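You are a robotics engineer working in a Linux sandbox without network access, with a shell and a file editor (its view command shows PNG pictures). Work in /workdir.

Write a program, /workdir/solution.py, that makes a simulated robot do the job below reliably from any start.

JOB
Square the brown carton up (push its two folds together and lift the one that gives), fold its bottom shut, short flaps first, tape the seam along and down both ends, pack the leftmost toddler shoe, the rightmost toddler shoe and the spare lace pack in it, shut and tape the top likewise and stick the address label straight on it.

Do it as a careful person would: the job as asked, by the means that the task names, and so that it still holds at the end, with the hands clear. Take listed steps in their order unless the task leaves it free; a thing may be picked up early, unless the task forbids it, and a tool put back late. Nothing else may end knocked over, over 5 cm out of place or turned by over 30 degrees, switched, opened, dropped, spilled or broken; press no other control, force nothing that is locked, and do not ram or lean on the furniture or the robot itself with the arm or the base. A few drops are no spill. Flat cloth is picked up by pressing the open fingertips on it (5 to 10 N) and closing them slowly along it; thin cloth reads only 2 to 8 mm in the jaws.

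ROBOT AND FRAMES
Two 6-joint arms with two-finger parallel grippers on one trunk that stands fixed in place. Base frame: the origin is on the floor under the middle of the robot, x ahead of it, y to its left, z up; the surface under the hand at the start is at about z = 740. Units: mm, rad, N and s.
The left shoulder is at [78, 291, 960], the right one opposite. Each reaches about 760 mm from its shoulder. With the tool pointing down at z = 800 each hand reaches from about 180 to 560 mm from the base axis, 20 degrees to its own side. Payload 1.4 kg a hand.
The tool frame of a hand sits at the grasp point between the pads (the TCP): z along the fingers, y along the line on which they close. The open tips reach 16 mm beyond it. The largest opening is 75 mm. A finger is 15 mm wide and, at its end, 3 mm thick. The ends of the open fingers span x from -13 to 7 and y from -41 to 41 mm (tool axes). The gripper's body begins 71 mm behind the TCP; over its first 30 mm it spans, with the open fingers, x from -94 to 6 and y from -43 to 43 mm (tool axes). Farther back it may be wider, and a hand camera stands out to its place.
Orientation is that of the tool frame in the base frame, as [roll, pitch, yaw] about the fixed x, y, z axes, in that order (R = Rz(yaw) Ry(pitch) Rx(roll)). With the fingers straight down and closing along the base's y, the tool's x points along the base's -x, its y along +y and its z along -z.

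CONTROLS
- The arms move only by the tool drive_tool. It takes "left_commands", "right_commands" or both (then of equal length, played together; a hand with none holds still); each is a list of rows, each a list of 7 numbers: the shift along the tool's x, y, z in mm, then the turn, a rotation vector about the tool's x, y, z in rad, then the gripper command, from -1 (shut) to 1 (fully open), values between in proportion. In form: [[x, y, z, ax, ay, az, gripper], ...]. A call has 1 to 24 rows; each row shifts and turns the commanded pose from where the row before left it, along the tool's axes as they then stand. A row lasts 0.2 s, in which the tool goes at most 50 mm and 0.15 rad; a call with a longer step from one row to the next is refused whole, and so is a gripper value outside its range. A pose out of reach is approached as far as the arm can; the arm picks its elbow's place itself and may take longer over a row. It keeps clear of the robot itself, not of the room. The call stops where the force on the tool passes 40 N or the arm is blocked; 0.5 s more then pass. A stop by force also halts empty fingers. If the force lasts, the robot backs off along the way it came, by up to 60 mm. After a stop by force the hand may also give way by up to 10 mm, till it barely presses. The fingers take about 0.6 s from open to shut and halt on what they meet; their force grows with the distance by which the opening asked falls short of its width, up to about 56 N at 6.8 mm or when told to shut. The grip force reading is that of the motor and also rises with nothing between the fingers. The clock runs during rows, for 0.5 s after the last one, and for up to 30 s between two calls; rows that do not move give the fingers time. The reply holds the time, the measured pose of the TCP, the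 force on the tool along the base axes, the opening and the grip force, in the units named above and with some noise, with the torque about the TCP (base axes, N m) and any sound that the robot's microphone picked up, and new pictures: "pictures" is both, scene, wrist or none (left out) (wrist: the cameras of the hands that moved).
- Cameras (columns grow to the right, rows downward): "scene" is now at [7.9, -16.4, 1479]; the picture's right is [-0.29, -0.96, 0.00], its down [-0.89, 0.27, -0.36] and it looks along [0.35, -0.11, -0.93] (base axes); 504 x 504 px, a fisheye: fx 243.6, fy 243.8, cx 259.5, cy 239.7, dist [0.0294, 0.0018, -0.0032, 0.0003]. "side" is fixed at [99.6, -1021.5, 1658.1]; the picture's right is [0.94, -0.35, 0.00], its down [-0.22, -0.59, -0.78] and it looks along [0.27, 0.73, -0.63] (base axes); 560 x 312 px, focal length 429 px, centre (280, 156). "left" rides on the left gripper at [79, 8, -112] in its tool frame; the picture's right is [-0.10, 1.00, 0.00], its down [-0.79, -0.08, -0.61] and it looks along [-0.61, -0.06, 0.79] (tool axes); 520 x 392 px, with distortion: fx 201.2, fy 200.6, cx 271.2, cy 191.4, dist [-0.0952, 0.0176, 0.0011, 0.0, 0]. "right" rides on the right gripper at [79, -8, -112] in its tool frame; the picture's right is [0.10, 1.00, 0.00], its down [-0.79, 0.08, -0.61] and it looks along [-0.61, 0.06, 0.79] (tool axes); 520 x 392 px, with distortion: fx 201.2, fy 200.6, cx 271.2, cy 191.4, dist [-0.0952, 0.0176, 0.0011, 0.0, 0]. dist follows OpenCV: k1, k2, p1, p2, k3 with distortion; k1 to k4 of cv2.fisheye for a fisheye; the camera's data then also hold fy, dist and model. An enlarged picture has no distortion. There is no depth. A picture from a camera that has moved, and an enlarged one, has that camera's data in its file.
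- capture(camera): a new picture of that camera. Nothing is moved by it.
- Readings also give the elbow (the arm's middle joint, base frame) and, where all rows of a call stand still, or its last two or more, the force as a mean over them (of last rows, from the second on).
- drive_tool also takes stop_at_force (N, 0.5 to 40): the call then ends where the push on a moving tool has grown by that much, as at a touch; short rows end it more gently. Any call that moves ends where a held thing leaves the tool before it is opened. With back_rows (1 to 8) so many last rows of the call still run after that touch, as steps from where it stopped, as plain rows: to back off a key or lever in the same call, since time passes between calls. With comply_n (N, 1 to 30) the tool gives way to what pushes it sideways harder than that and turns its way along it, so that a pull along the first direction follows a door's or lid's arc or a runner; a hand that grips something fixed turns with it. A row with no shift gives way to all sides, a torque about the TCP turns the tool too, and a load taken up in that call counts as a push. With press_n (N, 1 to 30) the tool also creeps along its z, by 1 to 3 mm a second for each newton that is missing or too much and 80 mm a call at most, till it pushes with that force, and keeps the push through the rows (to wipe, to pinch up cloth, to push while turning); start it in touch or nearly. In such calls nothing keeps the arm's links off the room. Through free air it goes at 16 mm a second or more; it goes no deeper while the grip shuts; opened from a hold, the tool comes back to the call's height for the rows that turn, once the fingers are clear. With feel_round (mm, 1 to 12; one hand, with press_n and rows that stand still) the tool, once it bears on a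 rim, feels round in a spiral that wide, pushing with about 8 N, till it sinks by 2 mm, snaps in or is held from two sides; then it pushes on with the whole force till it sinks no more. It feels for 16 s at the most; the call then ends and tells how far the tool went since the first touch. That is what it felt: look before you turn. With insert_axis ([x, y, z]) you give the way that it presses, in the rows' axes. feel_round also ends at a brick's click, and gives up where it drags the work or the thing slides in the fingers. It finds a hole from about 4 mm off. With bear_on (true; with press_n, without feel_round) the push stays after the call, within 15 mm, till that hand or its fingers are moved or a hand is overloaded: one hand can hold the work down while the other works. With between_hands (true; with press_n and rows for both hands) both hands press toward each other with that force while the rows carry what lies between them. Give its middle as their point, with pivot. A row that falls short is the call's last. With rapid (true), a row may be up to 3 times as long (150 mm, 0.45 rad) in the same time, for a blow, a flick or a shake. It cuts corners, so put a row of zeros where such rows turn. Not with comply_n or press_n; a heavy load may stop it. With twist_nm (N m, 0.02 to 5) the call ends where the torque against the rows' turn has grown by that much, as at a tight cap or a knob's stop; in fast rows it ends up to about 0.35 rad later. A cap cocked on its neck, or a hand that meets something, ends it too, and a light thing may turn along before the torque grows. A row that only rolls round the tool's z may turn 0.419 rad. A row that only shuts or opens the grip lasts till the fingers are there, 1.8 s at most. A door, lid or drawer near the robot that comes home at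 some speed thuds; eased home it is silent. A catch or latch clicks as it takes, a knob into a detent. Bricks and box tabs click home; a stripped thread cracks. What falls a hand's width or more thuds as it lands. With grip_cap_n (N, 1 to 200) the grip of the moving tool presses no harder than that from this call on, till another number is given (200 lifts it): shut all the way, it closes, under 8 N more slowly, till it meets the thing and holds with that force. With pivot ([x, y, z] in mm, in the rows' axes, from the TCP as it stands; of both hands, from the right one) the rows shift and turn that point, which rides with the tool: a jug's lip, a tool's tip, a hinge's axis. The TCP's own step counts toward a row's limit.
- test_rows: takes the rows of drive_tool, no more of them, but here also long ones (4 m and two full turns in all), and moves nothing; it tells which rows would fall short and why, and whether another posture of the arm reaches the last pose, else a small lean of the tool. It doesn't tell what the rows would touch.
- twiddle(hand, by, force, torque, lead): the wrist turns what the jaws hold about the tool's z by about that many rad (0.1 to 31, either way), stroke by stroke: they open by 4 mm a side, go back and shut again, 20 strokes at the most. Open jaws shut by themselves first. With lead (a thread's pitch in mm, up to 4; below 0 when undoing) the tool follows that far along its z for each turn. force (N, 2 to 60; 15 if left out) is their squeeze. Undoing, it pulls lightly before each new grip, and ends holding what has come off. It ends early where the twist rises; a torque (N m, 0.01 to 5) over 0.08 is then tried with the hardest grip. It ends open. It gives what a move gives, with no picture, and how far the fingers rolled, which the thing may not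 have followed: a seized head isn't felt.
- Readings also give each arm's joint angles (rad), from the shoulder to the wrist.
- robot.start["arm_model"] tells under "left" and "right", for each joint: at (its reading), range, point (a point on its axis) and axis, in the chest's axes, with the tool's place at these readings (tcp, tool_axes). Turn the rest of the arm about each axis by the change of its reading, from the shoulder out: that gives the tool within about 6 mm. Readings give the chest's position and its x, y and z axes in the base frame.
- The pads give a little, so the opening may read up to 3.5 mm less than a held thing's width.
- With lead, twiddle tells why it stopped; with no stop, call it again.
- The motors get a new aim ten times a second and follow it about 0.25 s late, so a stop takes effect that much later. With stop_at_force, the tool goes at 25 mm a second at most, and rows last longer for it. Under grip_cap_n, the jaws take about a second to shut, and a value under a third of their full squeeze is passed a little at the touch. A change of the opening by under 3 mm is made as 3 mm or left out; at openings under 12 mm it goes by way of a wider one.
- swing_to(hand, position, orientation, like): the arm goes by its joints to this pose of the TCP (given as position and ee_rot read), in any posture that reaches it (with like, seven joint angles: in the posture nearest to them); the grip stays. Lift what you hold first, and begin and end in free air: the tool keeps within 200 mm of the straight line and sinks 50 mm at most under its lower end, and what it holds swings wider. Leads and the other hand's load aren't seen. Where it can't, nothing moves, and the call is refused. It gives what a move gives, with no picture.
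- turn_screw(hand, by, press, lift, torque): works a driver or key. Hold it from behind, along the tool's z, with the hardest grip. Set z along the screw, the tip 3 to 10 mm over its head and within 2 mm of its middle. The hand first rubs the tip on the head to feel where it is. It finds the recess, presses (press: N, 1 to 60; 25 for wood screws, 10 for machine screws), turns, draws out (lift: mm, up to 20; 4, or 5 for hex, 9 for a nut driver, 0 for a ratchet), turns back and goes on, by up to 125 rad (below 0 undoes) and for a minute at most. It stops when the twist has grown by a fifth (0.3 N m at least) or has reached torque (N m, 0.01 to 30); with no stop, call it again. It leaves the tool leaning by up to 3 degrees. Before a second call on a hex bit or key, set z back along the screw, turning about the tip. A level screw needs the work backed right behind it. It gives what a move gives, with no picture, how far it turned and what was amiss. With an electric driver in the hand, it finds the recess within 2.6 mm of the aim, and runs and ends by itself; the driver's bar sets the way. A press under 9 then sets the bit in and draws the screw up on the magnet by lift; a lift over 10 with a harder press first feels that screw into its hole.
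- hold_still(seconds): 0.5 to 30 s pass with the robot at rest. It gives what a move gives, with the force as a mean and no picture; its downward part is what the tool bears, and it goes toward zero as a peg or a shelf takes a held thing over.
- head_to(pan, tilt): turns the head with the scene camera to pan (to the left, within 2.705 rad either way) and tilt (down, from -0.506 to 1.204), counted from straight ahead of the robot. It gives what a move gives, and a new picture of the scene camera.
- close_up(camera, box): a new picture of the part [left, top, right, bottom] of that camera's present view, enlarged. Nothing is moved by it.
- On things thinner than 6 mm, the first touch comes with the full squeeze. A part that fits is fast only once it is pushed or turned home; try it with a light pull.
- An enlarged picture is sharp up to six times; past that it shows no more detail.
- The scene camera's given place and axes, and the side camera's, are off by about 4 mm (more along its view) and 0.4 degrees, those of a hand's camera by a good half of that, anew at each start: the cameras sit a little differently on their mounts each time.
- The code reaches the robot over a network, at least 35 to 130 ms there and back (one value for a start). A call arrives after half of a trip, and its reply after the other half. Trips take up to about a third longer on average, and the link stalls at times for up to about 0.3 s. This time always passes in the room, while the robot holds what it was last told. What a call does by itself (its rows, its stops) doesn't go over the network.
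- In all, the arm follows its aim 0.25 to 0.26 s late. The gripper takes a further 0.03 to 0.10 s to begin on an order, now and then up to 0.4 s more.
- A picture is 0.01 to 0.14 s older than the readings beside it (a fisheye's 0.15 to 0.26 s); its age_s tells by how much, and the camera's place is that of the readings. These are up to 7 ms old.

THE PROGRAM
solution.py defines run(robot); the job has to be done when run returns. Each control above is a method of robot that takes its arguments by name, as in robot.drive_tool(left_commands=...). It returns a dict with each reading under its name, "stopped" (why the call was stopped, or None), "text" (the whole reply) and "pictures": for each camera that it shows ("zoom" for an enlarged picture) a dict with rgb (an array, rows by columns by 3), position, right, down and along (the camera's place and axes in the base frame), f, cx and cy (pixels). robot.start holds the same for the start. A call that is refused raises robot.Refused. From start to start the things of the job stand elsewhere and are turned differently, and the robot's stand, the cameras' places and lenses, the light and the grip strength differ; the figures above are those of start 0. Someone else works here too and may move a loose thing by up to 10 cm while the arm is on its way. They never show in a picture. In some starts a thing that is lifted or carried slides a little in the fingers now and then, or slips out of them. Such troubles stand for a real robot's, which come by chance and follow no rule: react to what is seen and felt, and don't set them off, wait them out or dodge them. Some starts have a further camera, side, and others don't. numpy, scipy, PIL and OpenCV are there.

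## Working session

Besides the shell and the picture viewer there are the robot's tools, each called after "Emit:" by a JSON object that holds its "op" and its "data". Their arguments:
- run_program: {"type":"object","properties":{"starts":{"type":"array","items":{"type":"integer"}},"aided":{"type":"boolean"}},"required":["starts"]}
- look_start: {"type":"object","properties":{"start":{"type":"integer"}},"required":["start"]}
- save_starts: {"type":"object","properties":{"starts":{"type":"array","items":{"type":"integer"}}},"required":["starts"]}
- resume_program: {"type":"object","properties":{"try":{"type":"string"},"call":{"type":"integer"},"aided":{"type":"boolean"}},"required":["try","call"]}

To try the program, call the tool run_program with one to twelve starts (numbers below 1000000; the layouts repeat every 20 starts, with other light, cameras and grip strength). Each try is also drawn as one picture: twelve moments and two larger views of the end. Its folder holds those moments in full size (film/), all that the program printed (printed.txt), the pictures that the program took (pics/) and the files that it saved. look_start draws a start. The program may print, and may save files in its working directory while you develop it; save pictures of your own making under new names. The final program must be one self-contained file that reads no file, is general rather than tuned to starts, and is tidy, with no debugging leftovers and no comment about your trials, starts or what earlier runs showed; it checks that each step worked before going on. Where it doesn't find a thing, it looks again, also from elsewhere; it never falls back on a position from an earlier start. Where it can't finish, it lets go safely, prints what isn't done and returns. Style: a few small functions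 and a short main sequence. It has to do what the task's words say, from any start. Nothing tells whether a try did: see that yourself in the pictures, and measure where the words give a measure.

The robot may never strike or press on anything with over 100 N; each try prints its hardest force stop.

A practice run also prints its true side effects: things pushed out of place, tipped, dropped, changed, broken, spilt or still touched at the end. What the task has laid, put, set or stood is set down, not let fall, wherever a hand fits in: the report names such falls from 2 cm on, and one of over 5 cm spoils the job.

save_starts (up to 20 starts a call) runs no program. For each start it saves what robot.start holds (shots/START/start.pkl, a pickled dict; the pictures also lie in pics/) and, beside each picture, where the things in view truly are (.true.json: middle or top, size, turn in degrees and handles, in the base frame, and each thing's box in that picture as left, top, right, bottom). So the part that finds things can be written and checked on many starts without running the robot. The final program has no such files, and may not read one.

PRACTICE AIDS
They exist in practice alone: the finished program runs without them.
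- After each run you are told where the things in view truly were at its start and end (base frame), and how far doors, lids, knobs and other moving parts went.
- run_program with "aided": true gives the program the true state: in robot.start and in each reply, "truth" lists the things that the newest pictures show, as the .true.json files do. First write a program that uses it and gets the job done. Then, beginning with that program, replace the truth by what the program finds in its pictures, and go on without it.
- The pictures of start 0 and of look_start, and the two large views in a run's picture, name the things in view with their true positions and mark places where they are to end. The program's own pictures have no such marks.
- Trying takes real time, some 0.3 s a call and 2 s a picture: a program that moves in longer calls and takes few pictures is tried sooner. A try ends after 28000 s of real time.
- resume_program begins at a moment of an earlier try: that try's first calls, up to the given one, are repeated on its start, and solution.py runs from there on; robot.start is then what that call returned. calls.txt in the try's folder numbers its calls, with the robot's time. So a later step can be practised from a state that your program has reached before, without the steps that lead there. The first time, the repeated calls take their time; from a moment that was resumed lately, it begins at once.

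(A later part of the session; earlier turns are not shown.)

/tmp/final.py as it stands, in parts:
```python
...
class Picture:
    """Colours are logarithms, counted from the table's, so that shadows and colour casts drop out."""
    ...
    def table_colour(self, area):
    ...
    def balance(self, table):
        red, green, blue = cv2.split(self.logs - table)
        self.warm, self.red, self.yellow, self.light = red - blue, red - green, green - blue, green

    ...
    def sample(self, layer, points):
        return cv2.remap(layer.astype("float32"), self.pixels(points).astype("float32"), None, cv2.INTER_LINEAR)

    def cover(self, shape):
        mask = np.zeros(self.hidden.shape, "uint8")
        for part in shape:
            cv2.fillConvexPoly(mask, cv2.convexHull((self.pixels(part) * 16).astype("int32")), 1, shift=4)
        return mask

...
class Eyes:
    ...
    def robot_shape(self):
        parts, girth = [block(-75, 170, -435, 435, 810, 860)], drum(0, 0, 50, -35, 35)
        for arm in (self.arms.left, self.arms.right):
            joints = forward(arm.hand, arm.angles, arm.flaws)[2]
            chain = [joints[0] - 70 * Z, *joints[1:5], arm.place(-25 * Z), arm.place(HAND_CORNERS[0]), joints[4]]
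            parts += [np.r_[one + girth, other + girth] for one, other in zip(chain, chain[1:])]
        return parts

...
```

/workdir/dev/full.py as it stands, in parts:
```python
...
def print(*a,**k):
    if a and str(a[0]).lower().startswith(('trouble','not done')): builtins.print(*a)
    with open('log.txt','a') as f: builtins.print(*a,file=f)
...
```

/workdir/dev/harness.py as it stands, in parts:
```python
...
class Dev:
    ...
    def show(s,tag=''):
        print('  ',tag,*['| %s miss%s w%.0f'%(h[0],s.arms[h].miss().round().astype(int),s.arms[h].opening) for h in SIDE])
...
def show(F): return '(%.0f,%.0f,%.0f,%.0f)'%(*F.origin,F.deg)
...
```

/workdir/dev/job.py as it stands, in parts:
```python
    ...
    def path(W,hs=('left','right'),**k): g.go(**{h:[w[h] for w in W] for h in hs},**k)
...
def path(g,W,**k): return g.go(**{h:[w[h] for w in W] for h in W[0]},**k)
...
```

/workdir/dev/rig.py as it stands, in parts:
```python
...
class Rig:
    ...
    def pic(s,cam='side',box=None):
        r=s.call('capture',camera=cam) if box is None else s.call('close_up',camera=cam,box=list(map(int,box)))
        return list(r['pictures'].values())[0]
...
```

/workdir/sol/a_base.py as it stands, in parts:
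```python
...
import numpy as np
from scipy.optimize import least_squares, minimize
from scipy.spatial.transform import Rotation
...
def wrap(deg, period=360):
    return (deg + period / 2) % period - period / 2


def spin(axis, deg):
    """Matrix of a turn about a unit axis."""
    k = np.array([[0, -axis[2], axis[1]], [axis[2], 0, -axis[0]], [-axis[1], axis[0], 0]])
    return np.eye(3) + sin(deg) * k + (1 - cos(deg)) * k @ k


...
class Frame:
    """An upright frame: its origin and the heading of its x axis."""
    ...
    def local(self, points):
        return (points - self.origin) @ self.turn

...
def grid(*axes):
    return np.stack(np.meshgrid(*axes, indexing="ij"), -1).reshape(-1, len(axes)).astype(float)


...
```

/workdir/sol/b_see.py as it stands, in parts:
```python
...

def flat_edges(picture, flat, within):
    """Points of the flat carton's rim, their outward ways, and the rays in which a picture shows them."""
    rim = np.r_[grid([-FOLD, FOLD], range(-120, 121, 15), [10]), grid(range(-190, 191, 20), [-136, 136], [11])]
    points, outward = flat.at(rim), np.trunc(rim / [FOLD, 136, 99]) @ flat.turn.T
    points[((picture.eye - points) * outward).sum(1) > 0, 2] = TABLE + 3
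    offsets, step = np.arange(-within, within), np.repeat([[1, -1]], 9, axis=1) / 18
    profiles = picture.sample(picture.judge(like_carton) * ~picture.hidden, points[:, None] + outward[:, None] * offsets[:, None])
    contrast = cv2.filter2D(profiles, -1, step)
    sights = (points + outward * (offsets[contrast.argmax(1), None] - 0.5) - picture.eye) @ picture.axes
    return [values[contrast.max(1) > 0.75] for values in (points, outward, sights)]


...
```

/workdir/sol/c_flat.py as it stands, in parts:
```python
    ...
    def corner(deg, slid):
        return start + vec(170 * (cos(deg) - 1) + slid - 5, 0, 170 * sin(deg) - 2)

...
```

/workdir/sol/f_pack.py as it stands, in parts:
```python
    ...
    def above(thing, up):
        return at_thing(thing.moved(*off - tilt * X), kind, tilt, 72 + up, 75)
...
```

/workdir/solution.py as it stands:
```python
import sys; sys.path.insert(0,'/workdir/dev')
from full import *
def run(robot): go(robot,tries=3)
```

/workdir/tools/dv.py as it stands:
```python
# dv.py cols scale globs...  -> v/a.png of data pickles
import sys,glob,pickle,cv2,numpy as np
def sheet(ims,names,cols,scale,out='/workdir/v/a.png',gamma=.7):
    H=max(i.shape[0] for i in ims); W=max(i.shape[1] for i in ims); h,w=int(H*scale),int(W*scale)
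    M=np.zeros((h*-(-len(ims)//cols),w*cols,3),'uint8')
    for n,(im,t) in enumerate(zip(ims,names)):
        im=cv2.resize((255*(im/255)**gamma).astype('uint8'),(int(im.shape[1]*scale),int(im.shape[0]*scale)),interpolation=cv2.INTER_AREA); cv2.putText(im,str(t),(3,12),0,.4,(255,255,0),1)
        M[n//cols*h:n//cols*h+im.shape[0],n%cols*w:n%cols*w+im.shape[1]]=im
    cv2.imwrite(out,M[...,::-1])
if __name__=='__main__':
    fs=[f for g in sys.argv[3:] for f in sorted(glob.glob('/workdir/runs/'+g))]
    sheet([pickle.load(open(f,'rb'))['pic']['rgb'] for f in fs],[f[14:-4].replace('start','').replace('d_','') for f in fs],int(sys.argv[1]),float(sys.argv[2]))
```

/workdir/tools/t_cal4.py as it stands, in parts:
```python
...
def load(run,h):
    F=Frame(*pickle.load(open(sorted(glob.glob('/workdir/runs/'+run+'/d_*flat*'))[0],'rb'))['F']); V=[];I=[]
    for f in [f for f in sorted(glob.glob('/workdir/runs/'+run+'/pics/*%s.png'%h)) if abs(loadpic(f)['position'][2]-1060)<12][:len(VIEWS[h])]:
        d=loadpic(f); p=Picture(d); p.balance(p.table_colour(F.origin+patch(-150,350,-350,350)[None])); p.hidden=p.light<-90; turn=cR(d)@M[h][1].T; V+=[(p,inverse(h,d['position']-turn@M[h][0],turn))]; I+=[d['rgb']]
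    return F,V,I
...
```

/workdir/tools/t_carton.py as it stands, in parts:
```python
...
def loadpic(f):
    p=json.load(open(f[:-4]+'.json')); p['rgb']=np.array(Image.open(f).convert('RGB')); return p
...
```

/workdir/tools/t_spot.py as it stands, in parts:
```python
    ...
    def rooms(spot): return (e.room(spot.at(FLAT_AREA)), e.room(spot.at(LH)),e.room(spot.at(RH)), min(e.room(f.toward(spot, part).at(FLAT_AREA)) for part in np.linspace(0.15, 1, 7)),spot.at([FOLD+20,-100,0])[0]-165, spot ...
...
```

View /workdir/v/a.png

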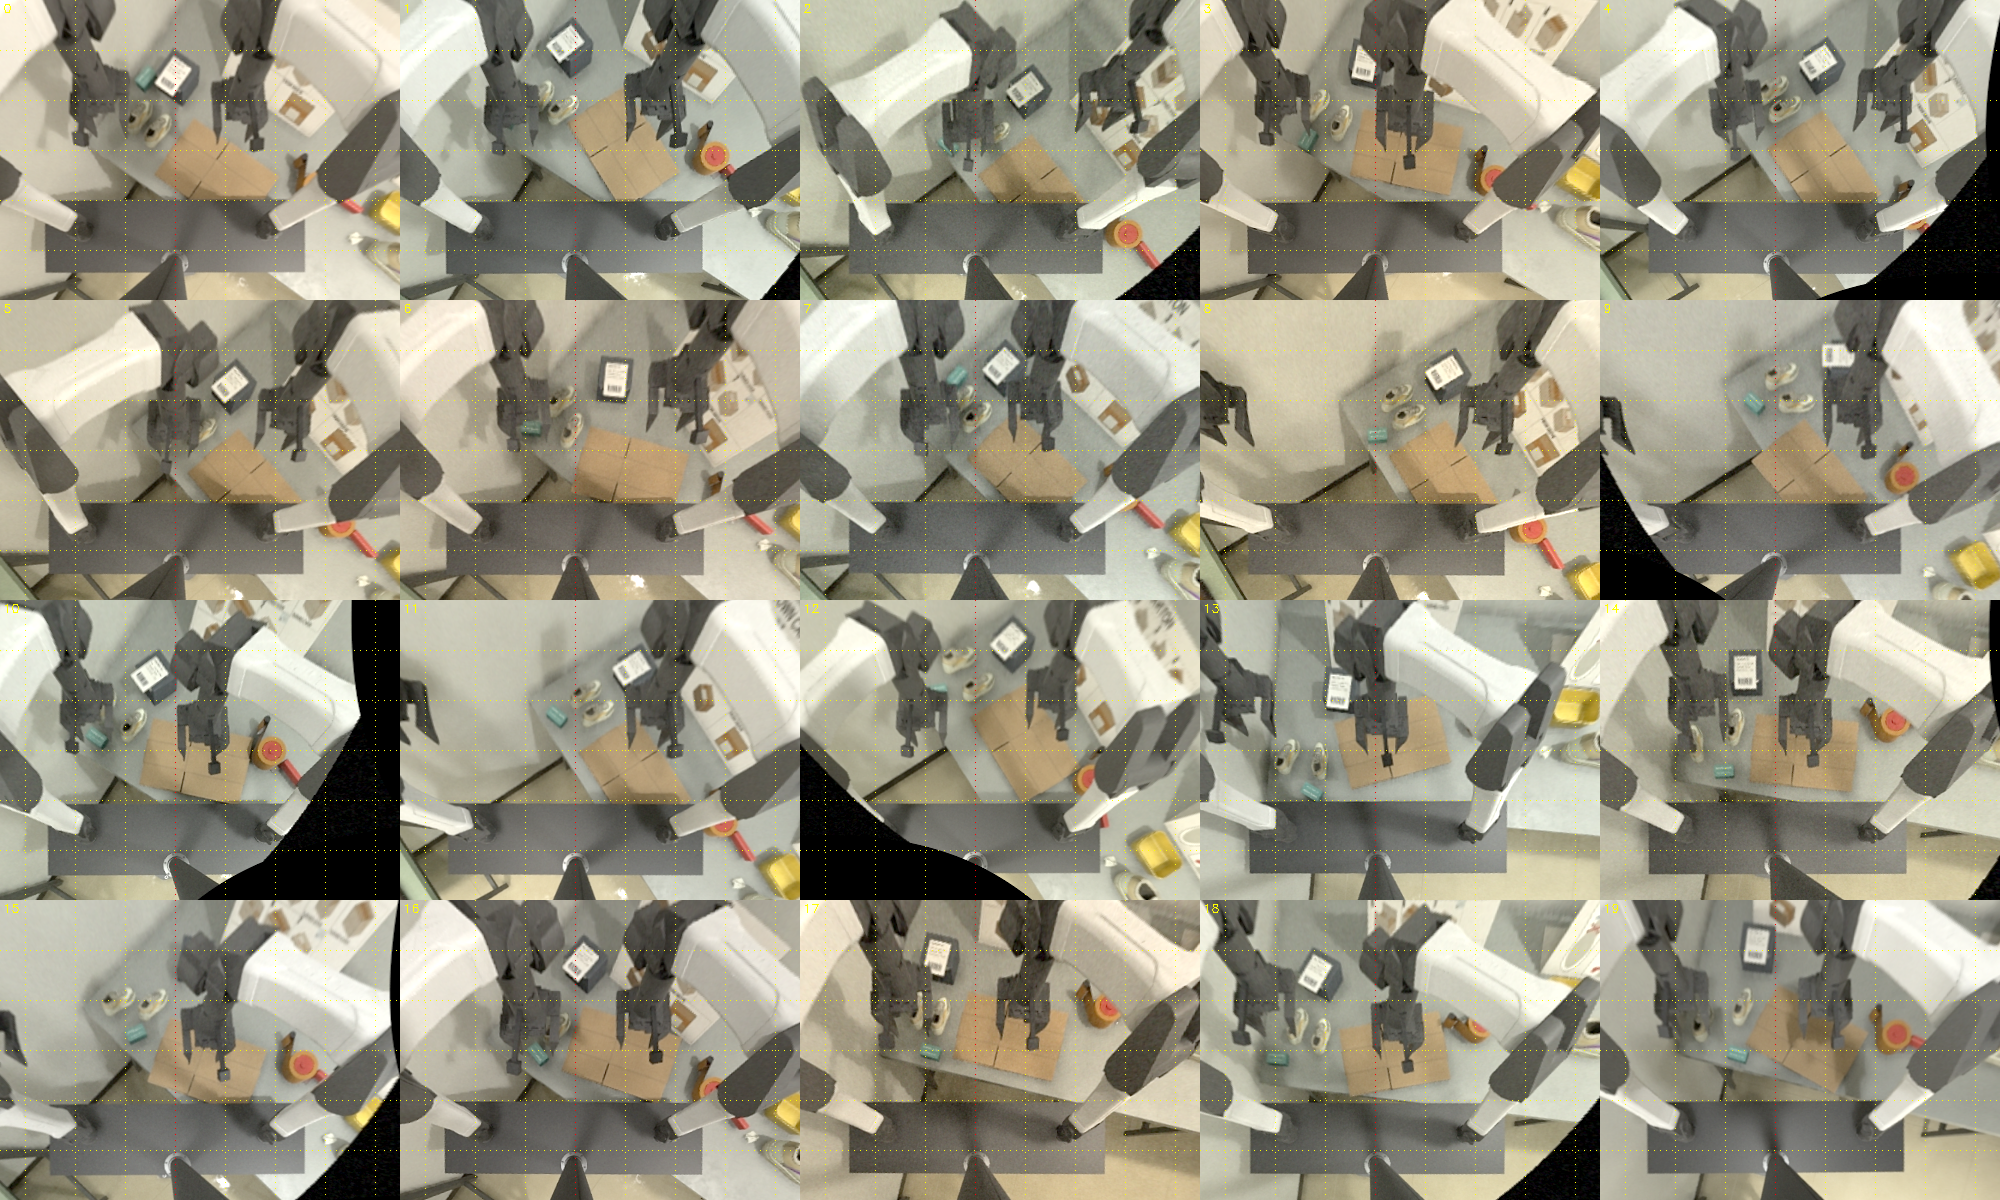

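```bash
cd /workdir; cat > /tmp/a.py <<'E'
import sys; sys.path.insert(0,'dev')
from full import *
O=[{} for k in range(20)]
for k in range(20):
    T=[t for f in glob.glob('shots/%d/pics/*.true.json'%k) for t in (lambda j:j if isinstance(j,list) else j.get('things',j))(json.load(open(f)))]
    for run in glob.glob('runs/0[89]*'):
        if int(run.split('start')[1])%20==k:
            for f in sorted(glob.glob(run+'/d_*'))[:8]: T+=pickle.load(open(f,'rb')).get('truth') or []
    for t in T:
        if 'centre' in t and not any(w in t['name'] for w in('brown','toddler','lace pack','label','gun')): O[k].setdefault(t['name'],(*t['centre'][:2],t.get('yaw')))
R={}
ref=Frame(*O[12]['carton leaflet'][:2],740,O[12]['carton leaflet'][2]+90); M={n:(ref.local(vec(*p[:2],740)),p[2] and p[2]-ref.deg) for n,p in O[12].items()}
for it in range(3):
  for k in range(20):
    c=[n for n in O[k] if n in M]; y=[wrap(O[k][n][2]-M[n][1]) for n in c if O[k][n][2] is not None]
    if not y: continue
    d=np.median(y); o=np.median([vec(*O[k][n][:2],740)-spin(Z,d)@M[n][0] for n in c],0); R[k]=Frame(*o,d)
    for n,p in O[k].items(): M.setdefault(n,(R[k].local(vec(*p[:2],740)),p[2] and p[2]-d))
for k in range(20): print(k,show(R[k]) if k in R else O[k], 'robot in room',k in R and R[k].local(vec(0,0,740))[:2].round(),len(O[k]))
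print({n:v[0][:2].round().tolist() for n,v in M.items()})
pickle.dump({k:(*F.origin,F.deg) for k,F in R.items()},open('looks/rooms.pkl','wb'))
from dv import sheet
G=grid(range(400,-900,-3),range(1300,-200,-3),[0]).reshape(434,500,3); ims=[]
for k in (8,9,11,13):
    d=loadpic('shots/%d/pics/000_scene.png'%k); p=Picture(d); im=p.sample(d['rgb'],R[k].at(G)); im=(255*(im/np.percentile(im,99.5)).clip(0,1)**.9).astype('uint8')
    for x in range(-800,400,100): im[(400-x)//3,::6]=(255,255,0) if x else (255,0,0)
    for y in range(-100,1300,100): im[::6,(1300-y)//3]=(255,255,0) if y%500 else (255,0,0)
    ims.append(im)
sheet(ims,list('abcd'),4,1)
E
python3 /tmp/a.py
```

```text
0 (647,-416,740,-38) robot in room [-766.  -71.] 2
1 {'shoe wipe': (149.0, -724.0, None)} robot in room False 1
2 (482,-583,740,-53) robot in room [-756.  -34.] 1
3 (679,-278,740,-26) robot in room [-733.  -42.] 4
4 (559,-534,740,-56) robot in room [-755. -165.] 3
5 (527,-602,740,-49) robot in room [-800.   -3.] 1
6 (623,-582,740,-55) robot in room [-834. -176.] 2
7 {'shoe wipe': (-7.0, -695.0, None)} robot in room False 1
8 (504,-634,740,-59) robot in room [-803. -105.] 1
9 (586,-573,740,-60) robot in room [-789. -221.] 2
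10 (680,-278,740,-31) robot in room [-726. -108.] 3
11 {} robot in room False 0
12 (622,-501,740,-60) robot in room [-745. -288.] 3
13 {'shoe wipe': (378.0, -657.0, None)} robot in room False 1
14 {} robot in room False 0
15 (657,-372,740,-42) robot in room [-738. -160.] 3
16 (621,-360,740,-40) robot in room [-707. -123.] 1
17 {'shoe wipe': (427.0, -727.0, None)} robot in room False 1
18 {} robot in room False 0
19 {} robot in room False 0
{'carton leaflet': [0.0, 0.0], 'shoe wipe': [-304.0, -600.0], 'yellow tub': [-149.0, -656.0], 'unlaced sneaker': [-308.0, -776.0]}Traceback (most recent call last):
  File "/tmp/a.py", line 25, in <module>
    d=loadpic('shots/%d/pics/000_scene.png'%k); p=Picture(d); im=p.sample(d['rgb'],R[k].at(G)); im=(255*(im/np.percentile(im,99.5)).clip(0,1)**.9).astype('uint8')
                                                                                   ~^^^
KeyError: 11
```

View /workdir/v/a.png

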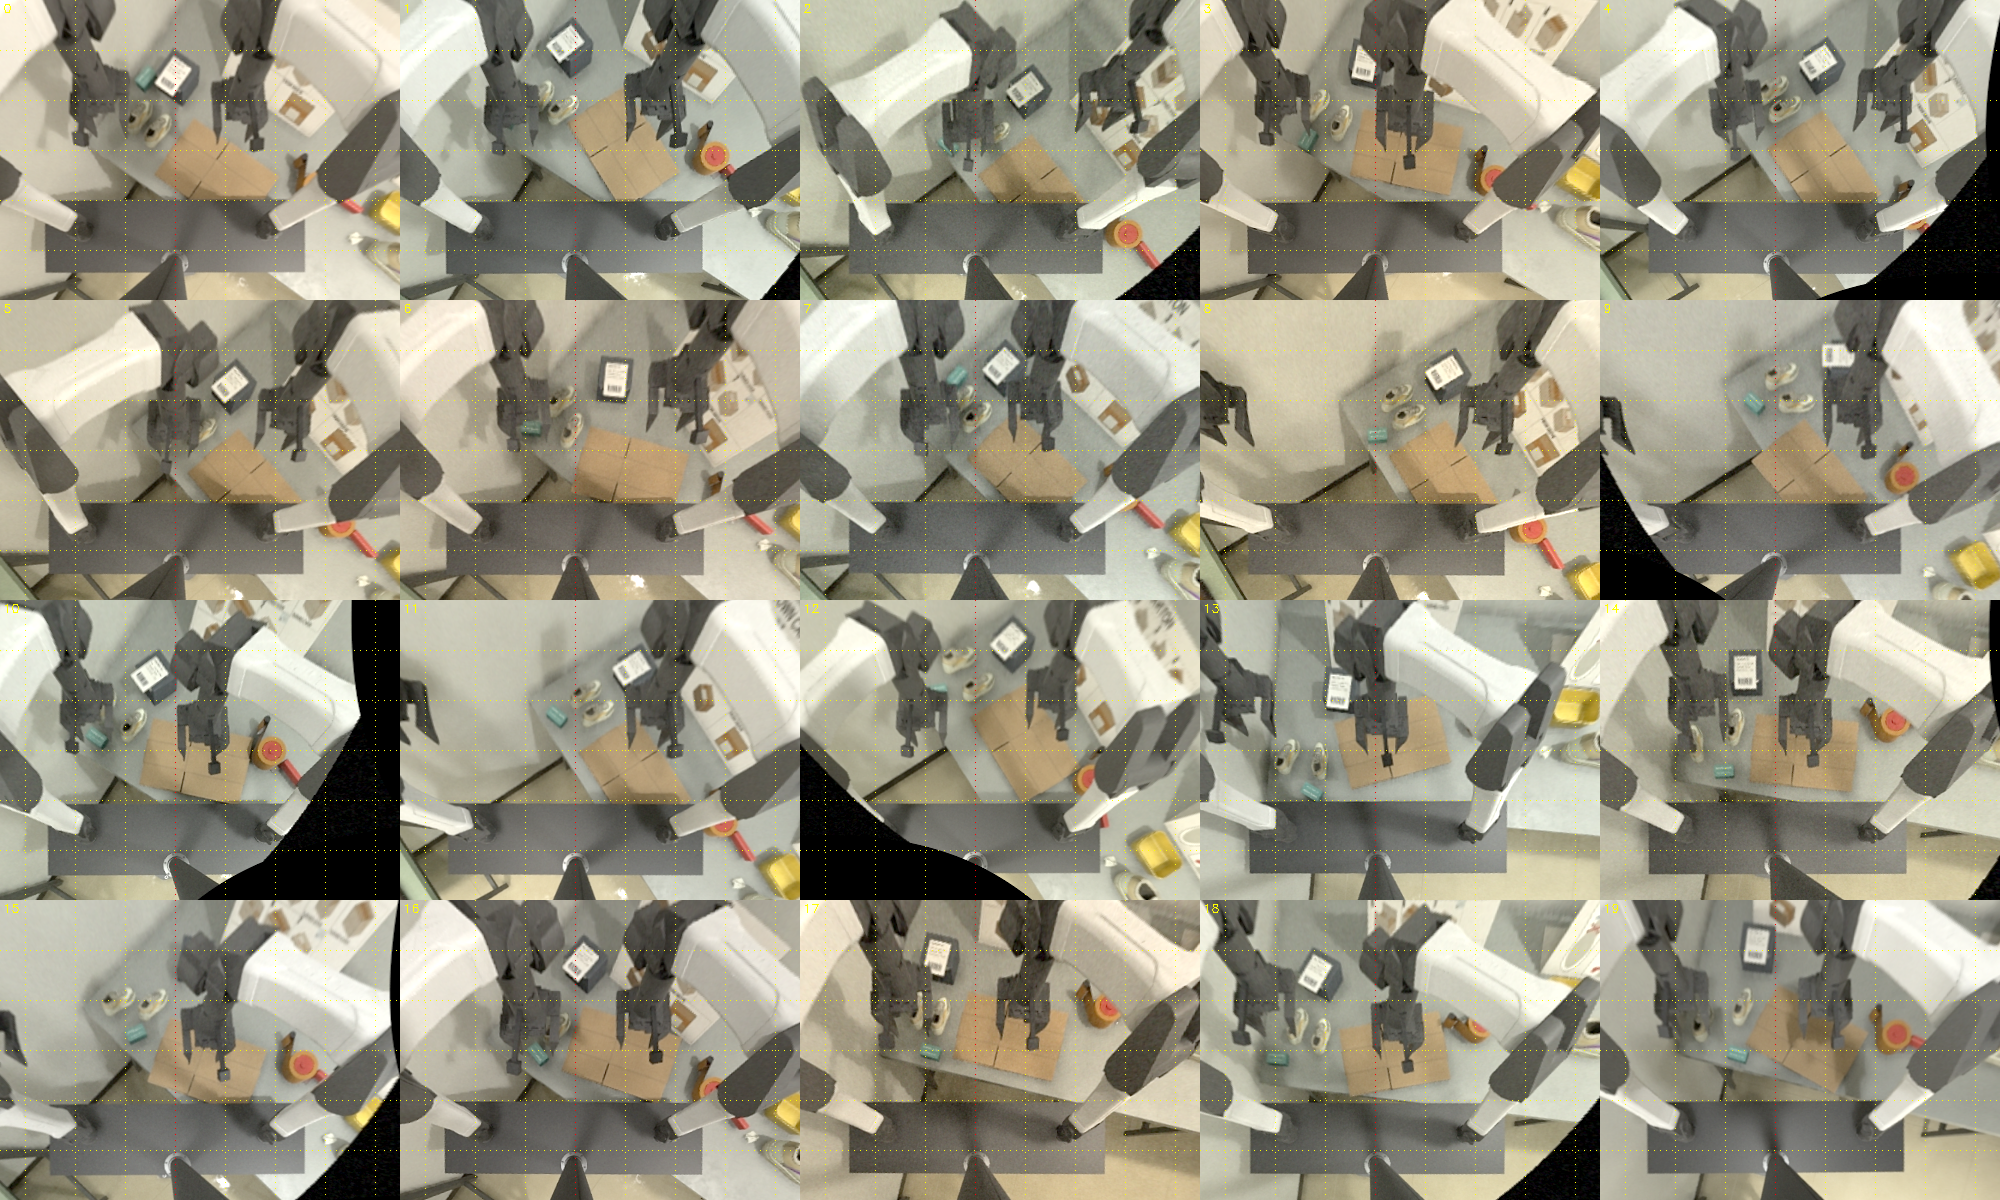

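```bash
cd /workdir; rm v/a.png; cat > /tmp/a.py <<'E'
import sys; sys.path.insert(0,'dev')
from full import *
from dv import sheet
have={}
for run in sorted(glob.glob('runs/*')):
    f=sorted(glob.glob(run+'/d_00*_shoe.pkl'))
    if f: have.setdefault(int(run.split('start')[1])%20,[]).append(f[0])
print({k:[f[5:8]+f[14:].split('/')[0] for f in v] for k,v in sorted(have.items())})
G=grid(range(1000,100,-3),range(700,-600,-3),[740]).reshape(300,434,3); ims=[]; N=[]
for k in (8,9,13,17):
    d=pickle.load(open(have[k][-1],'rb'))['pic']; p=Picture(d); p.balance(p.table_colour(MAP[105:205, 90:240])); im=p.sample(d['rgb'],G); ims.append((255*(im/np.percentile(im,99.5)).clip(0,1)**.9).astype('uint8'))
    for ch in(p.warm,p.red): ims.append(cv2.applyColorMap((128+12*cv2.blur(p.sample(ch,G),(3,3))).clip(0,255).astype('uint8'),cv2.COLORMAP_JET)[...,::-1].copy())
    N+=[str(k)]*3
sheet(ims,N,3,1)
E
python3 /tmp/a.py
```

```text
{0: ['08240', '08340', '08440', '08560'], 1: ['08721', '08921', '09121', '09341'], 2: ['08422', '08542', '09122', '09322'], 3: ['08223', '08423', '08543', '0893', '0903', '09123', '09323'], 4: ['08724', '09344'], 6: ['08426', '08546', '08926'], 7: ['08727'], 8: ['08228', '097108'], 9: ['097109'], 10: ['08730', '08930', '09130'], 12: ['097112'], 13: ['097113'], 15: ['08235', '08335'], 17: ['08337']}
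```

View /workdir/v/a.png

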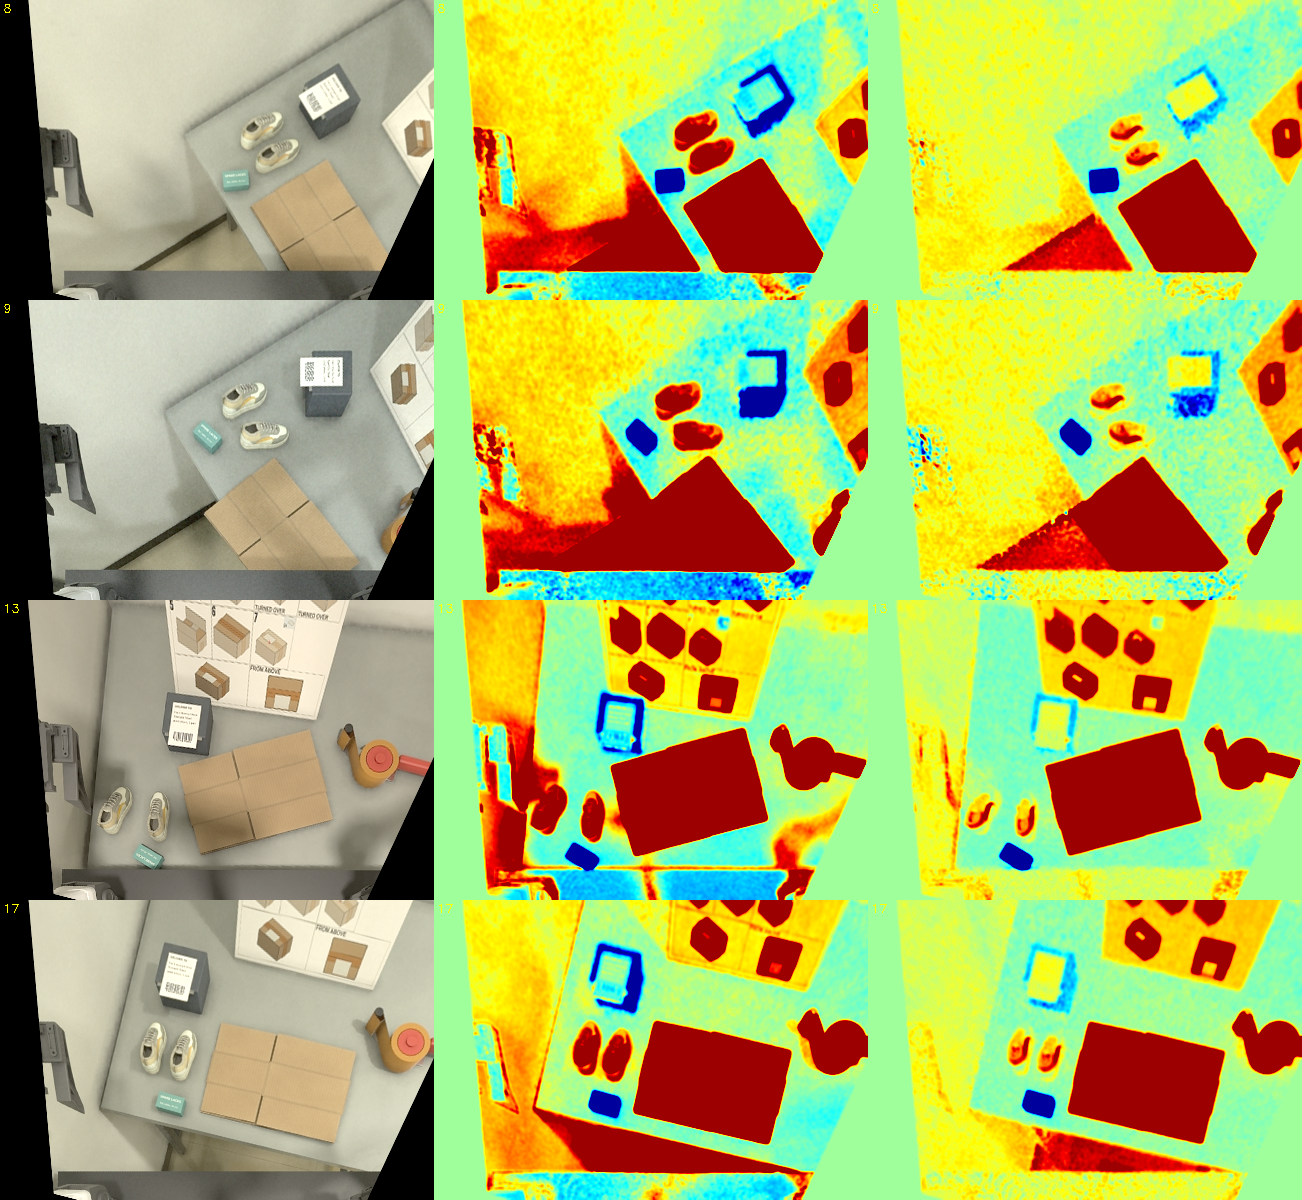

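```bash
cd /workdir; tools/e <<'E'
sub(B,'''def flat_edges(''','''def table_corner(picture):
    """The frame of the table's near left corner. Its x axis runs along the wall, which is a little redder."""
    plain = (abs(picture.red) < 6) & (picture.light > -70) & ~picture.hidden
    plan = MAP[85:, 100:]
    evidence, found = picture.sample(plain * -above(cv2.blur(picture.red, (5, 5)), 1, 1.5) - 0.1, plan), []
    for deg in range(-75, 16):
        x, y, _ = (plan.reshape(-1, 3) @ spin(Z, deg)).T
        sums, xs, ys = np.histogram2d(-x, y, 250, weights=evidence.ravel())
        sums = sums.cumsum(0).cumsum(1)
        i, j = np.unravel_index(sums.argmax(), sums.shape)
        found.append((sums.max(), *spin(Z, deg) @ vec(-xs[i + 1], ys[j + 1], TABLE), deg))
    return Frame(*max(found)[1:])


def flat_edges(''')
E
cat > tools/t_corner.py <<'E'
import sys; sys.path.insert(0,'dev')
from full import *
from dv import sheet
have={}
for run in sorted(glob.glob('runs/*')):
    f=sorted(glob.glob(run+'/d_00*_shoe.pkl'))
    if f: have.setdefault(int(run.split('start')[1])%20,{})[run.split('start')[1]]=f[0]
G=grid(range(1000,100,-4),range(700,-500,-4),[740]).reshape(225,300,3); ims=[]; R={}
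def one(pic,st):
    E=Eyes.__new__(Eyes); E.arms=types.SimpleNamespace(left=Arm('left',st),right=Arm('right',st))
    p=Picture(pic); p.balance(p.table_colour(MAP[105:205, 90:240])); p.hidden=p.cover(E.robot_shape())>0; return p,table_corner(p)
for k in range(20):
    st=pickle.load(open('shots/%d/start.pkl'%k,'rb')); pic=st['pictures']['scene']; p,F=one(pic,st); o=[F]
    for f in list(have.get(k,{}).values())[-3:]:
        d=pickle.load(open(f,'rb')); pic=d['pic']
        for h in SIDE: st[h+'_position']=d['arms'][h][0]; st[h+'_ee_rot']=Rotation.from_matrix(d['arms'][h][1]).as_euler('xyz')
        p,F=one(pic,st); o.append(F)
    print(k,*['(%d,%d,%d)'%(*F.origin[:2],F.deg) for F in o]); R[k]=(*F.origin,F.deg)
    im=p.sample(pic['rgb'],G); im=(255*(im/np.percentile(im,99.5)).clip(0,1)).astype('uint8'); P=F.at([(800,0,0),(0,0,0),(0,-900,0)])
    cv2.polylines(im,[np.c_[(700-P[:,1])/4,(1000-P[:,0])/4].round().astype('int32')],False,(0,255,0)); ims.append(im)
sheet(ims,list(map(str,range(20))),5,1); pickle.dump(R,open('looks/rooms.pkl','wb'))
E
time python3 tools/t_corner.py; cat dev/col.py
```

```text
lint done
0 (508,157,7) (409,337,-35) (415,356,-34)
1 (369,217,-26) (476,345,-33) (483,340,-33)
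2 (577,-29,-37) (551,267,-51) (491,211,-52)
3 (521,225,15) (476,408,-32) (464,410,-31) (471,406,-31)
4 (749,63,-43) (610,251,-55) (602,260,-54)
5 (583,-56,-34)
6 (577,127,-17) (488,259,-39) (476,274,-39)
7 (571,10,8) (534,295,-43)
8 (594,147,-58) (595,154,-57) (598,157,-57)
9 (620,-85,11) (662,217,-55)
10 (500,247,15) (445,433,-32)
11 (718,-57,15)
12 (650,205,-64) (694,298,-57)
13 (887,581,-72) (551,490,-75)
14 (736,250,15)
15 (574,384,-42) (580,359,-44)
16 (785,36,8)
17 (595,198,15) (375,398,-13)
18 (253,434,-3)
19 (575,257,15)
from rig import *
def balls(o=0):
    B=[]
    for z,x,r in((13,-3,3),(5,2,4),(5,-12,4),(-10,0,6),(-10,-25,6),(-30,-3,9),(-30,-25,9),(-30,-43,9),(-55,-7,13),(-55,-35,13),(-55,-62,13)):
        B+=[(x,s*min(o/2+r*.7,43-r),z,r) for s in(1,-1)]
    B+=[(x,y,-86,15) for x in(-9,-32,-56,-79) for y in(-28,0,28)]
    B+=[(x,y,z,6) for x in(0,-44,-88) for y in(-38,38) for z in(-77,-96)]
    B+=[(-44,0,-125,32),(-44,0,-166,38),(79,0,-114,22),(45,0,-120,8),(15,0,-125,8)]
    return np.array(B,float)
def spheres(h,p,R,o=0,arm=True):
    B=balls(o); P=p+B[:,:3]@R.T; r=B[:,3]; q=ik(h,p,R)
    if arm and q is not None:
        J=fk(h,q,True)[2]; t=np.linspace(0,1,6)[:,None]
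        P=np.r_[P,J[1]+(J[2]-J[1])*t,J[2]+(J[3]-J[2])*t,[(J[3]+J[4])/2]]; r=np.r_[r,[42]*6,[40]*6,35]
    return P,r
def gap(S,box):
    c,A,half=box; d=np.abs((S[0]-c)@A)-half
    return float((np.linalg.norm(np.maximum(d,0),axis=1)+np.minimum(d.max(1),0)-S[1]).min())
def apart(S,T): return float((np.linalg.norm(S[0][:,None]-T[0],axis=2)-S[1][:,None]-T[1]).min())
def flapbox(c,a,side,ang):
    "flap on top of a standing carton with wall centre c; side: outward unit vector"
    short=abs(side@a)>.7; H=c+side*(120 if short else 85)+Z*(46.6 if short else 51); k=np.radians(ang)
    d=Z*np.cos(k)-side*np.sin(k); n=side*np.cos(k)+Z*np.sin(k)
    return H+d*43+n*1.75,np.c_[d,n,np.cross(d,n)],V(43,1.75,82 if short else 118)
def wallbox(c,a,side):
    short=abs(side@a)>.7
    return c+side*(121.75 if short else 86.75),np.c_[Z,side,np.cross(Z,side)],V(46.6 if short else 51,1.75,88 if short else 123)
PLATE=(V(45,0,835),np.eye(3),V(115,430,25))
def gun_spheres(roller,G):
    B=np.array([(x,-17.5,0,14) for x in range(-145,-20,25)]+[(35+30*np.cos(t),10+30*np.sin(t),0,30) for t in np.arange(6)*1.047]+[(100,-35,0,26),(141,-50,15,12),(141,-50,-15,12)],float)
    return roller+(B[:,:3]-V(141,-50,0))@G.T,B[:,3]
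def join(*S): return np.concatenate([s[0] for s in S]),np.concatenate([s[1] for s in S])
MAST=(np.array([(-35,0,z) for z in range(860,1450,40)],float),np.full(15,20.))
real	0m6.896s
user	0m6.788s
sys	0m0.088s
```

View /workdir/v/a.png

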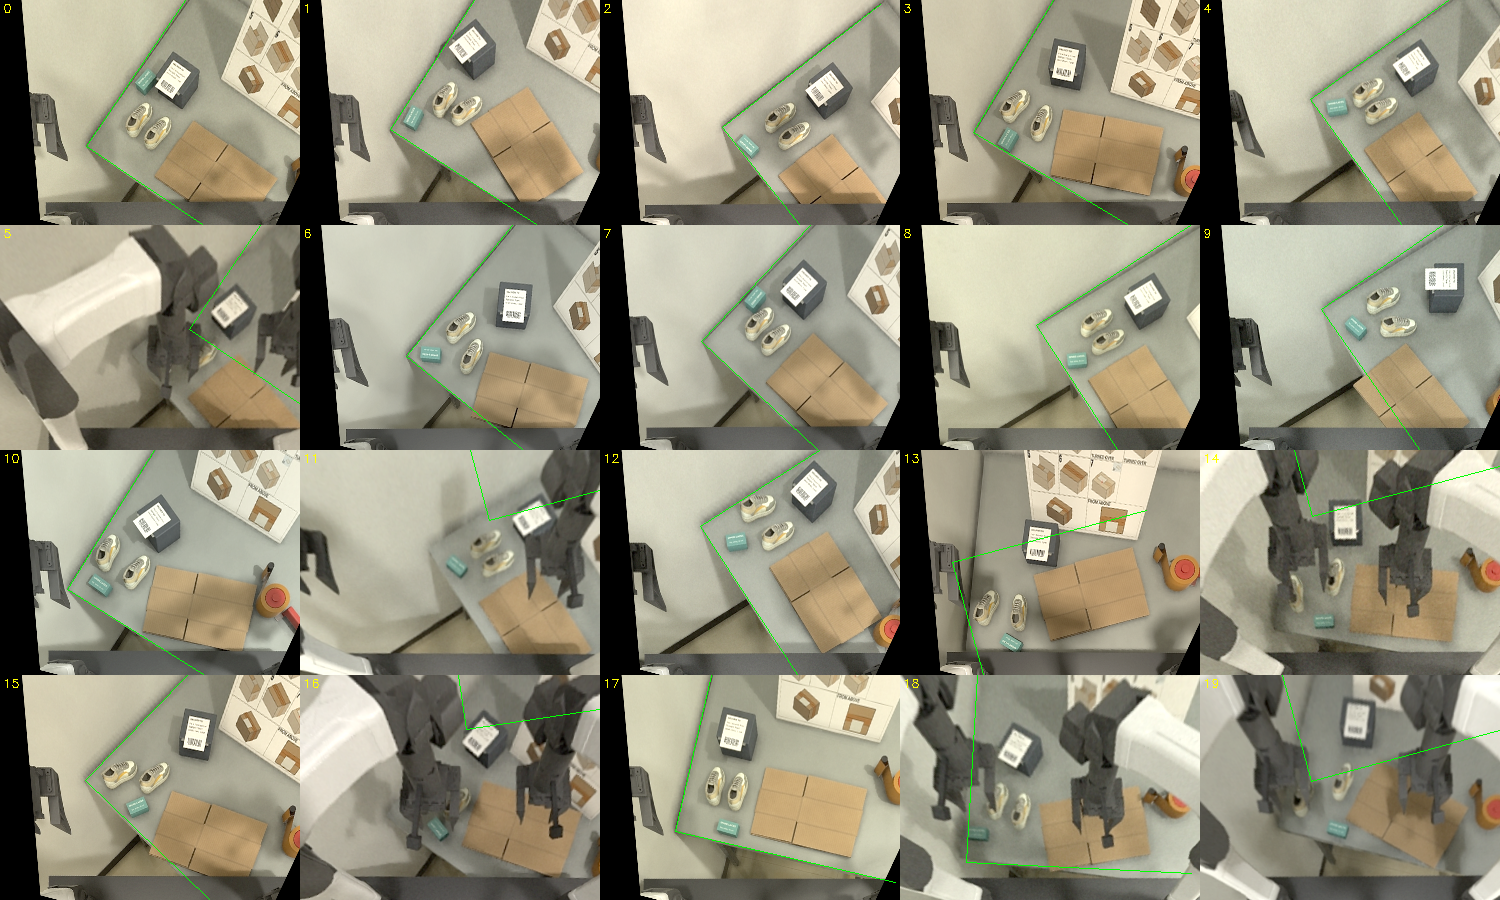

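```bash
cd /workdir; tools/e <<'E'
fn(B,'table_corner','''def table_corner(picture):
    """The frame of the table's near left corner, with x along the wall. Wall and floor are a little redder than it."""
    plain = cv2.erode(np.uint8((abs(picture.red - 4) < 9) & (picture.light > -100)), np.ones((7, 7)))
    redness, step = np.where(plain, picture.red.clip(-2, 4) + 9, np.nan), np.repeat([[-1.0, 0, 1]], [5, 3, 5], axis=1)
    offsets, found = grid(range(-400, 400, 4), range(-400, 400, 4), [0]).reshape(200, 200, 3), []
    for deg in range(-75, 16):
        plan = Frame(500, 150, TABLE, deg).at(offsets)
        red = picture.sample(redness, plan)
        red[(red < 7) | (plan[..., 0] < 200)] = np.nan
        wall, front = (np.nan_to_num(correlate(red, kernel)) for kernel in (step, -step.T))
        score = (wall - 3)[::-1].cumsum(0)[::-1] + front.cumsum(1)
        found.append((score.max(), *plan.reshape(-1, 3)[score.argmax()], deg))
    return Frame(*max(found)[1:])
''')
sub(A,'from scipy.optimize','from scipy.ndimage import correlate\nfrom scipy.optimize')
sub('tools/t_corner.py','[-3:]','')
E
time python3 tools/t_corner.py
```

```text
lint done
0 (424,349,-35) (410,333,-36) (421,355,-36)
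1 (472,353,-31) (469,343,-32) (476,339,-32)
2 (497,209,-51) (510,217,-54) (486,211,-51)
3 (461,403,-30) (478,402,-33) (459,407,-31) (470,404,-32)
4 (650,269,-55) (611,249,-56) (603,259,-54)
5 (749,417,-48)
6 (459,255,-37) (489,259,-41) (485,279,-41)
7 (523,272,-44) (534,289,-44)
8 (589,151,-57) (593,151,-58) (595,148,-58)
9 (665,216,-59) (659,214,-56)
10 (466,470,-37) (454,440,-34)
11 (600,193,-56)
12 (600,229,-57) (703,300,-58)
13 (440,445,-8) (435,414,-6)
14 (831,265,-24)
15 (576,379,-45) (585,366,-46)
16 (444,358,-40)
17 (382,386,-13) (371,393,-13)
18 (271,477,-8)
19 (383,393,-14)
real	0m16.593s
user	0m16.715s
sys	0m0.076s
```

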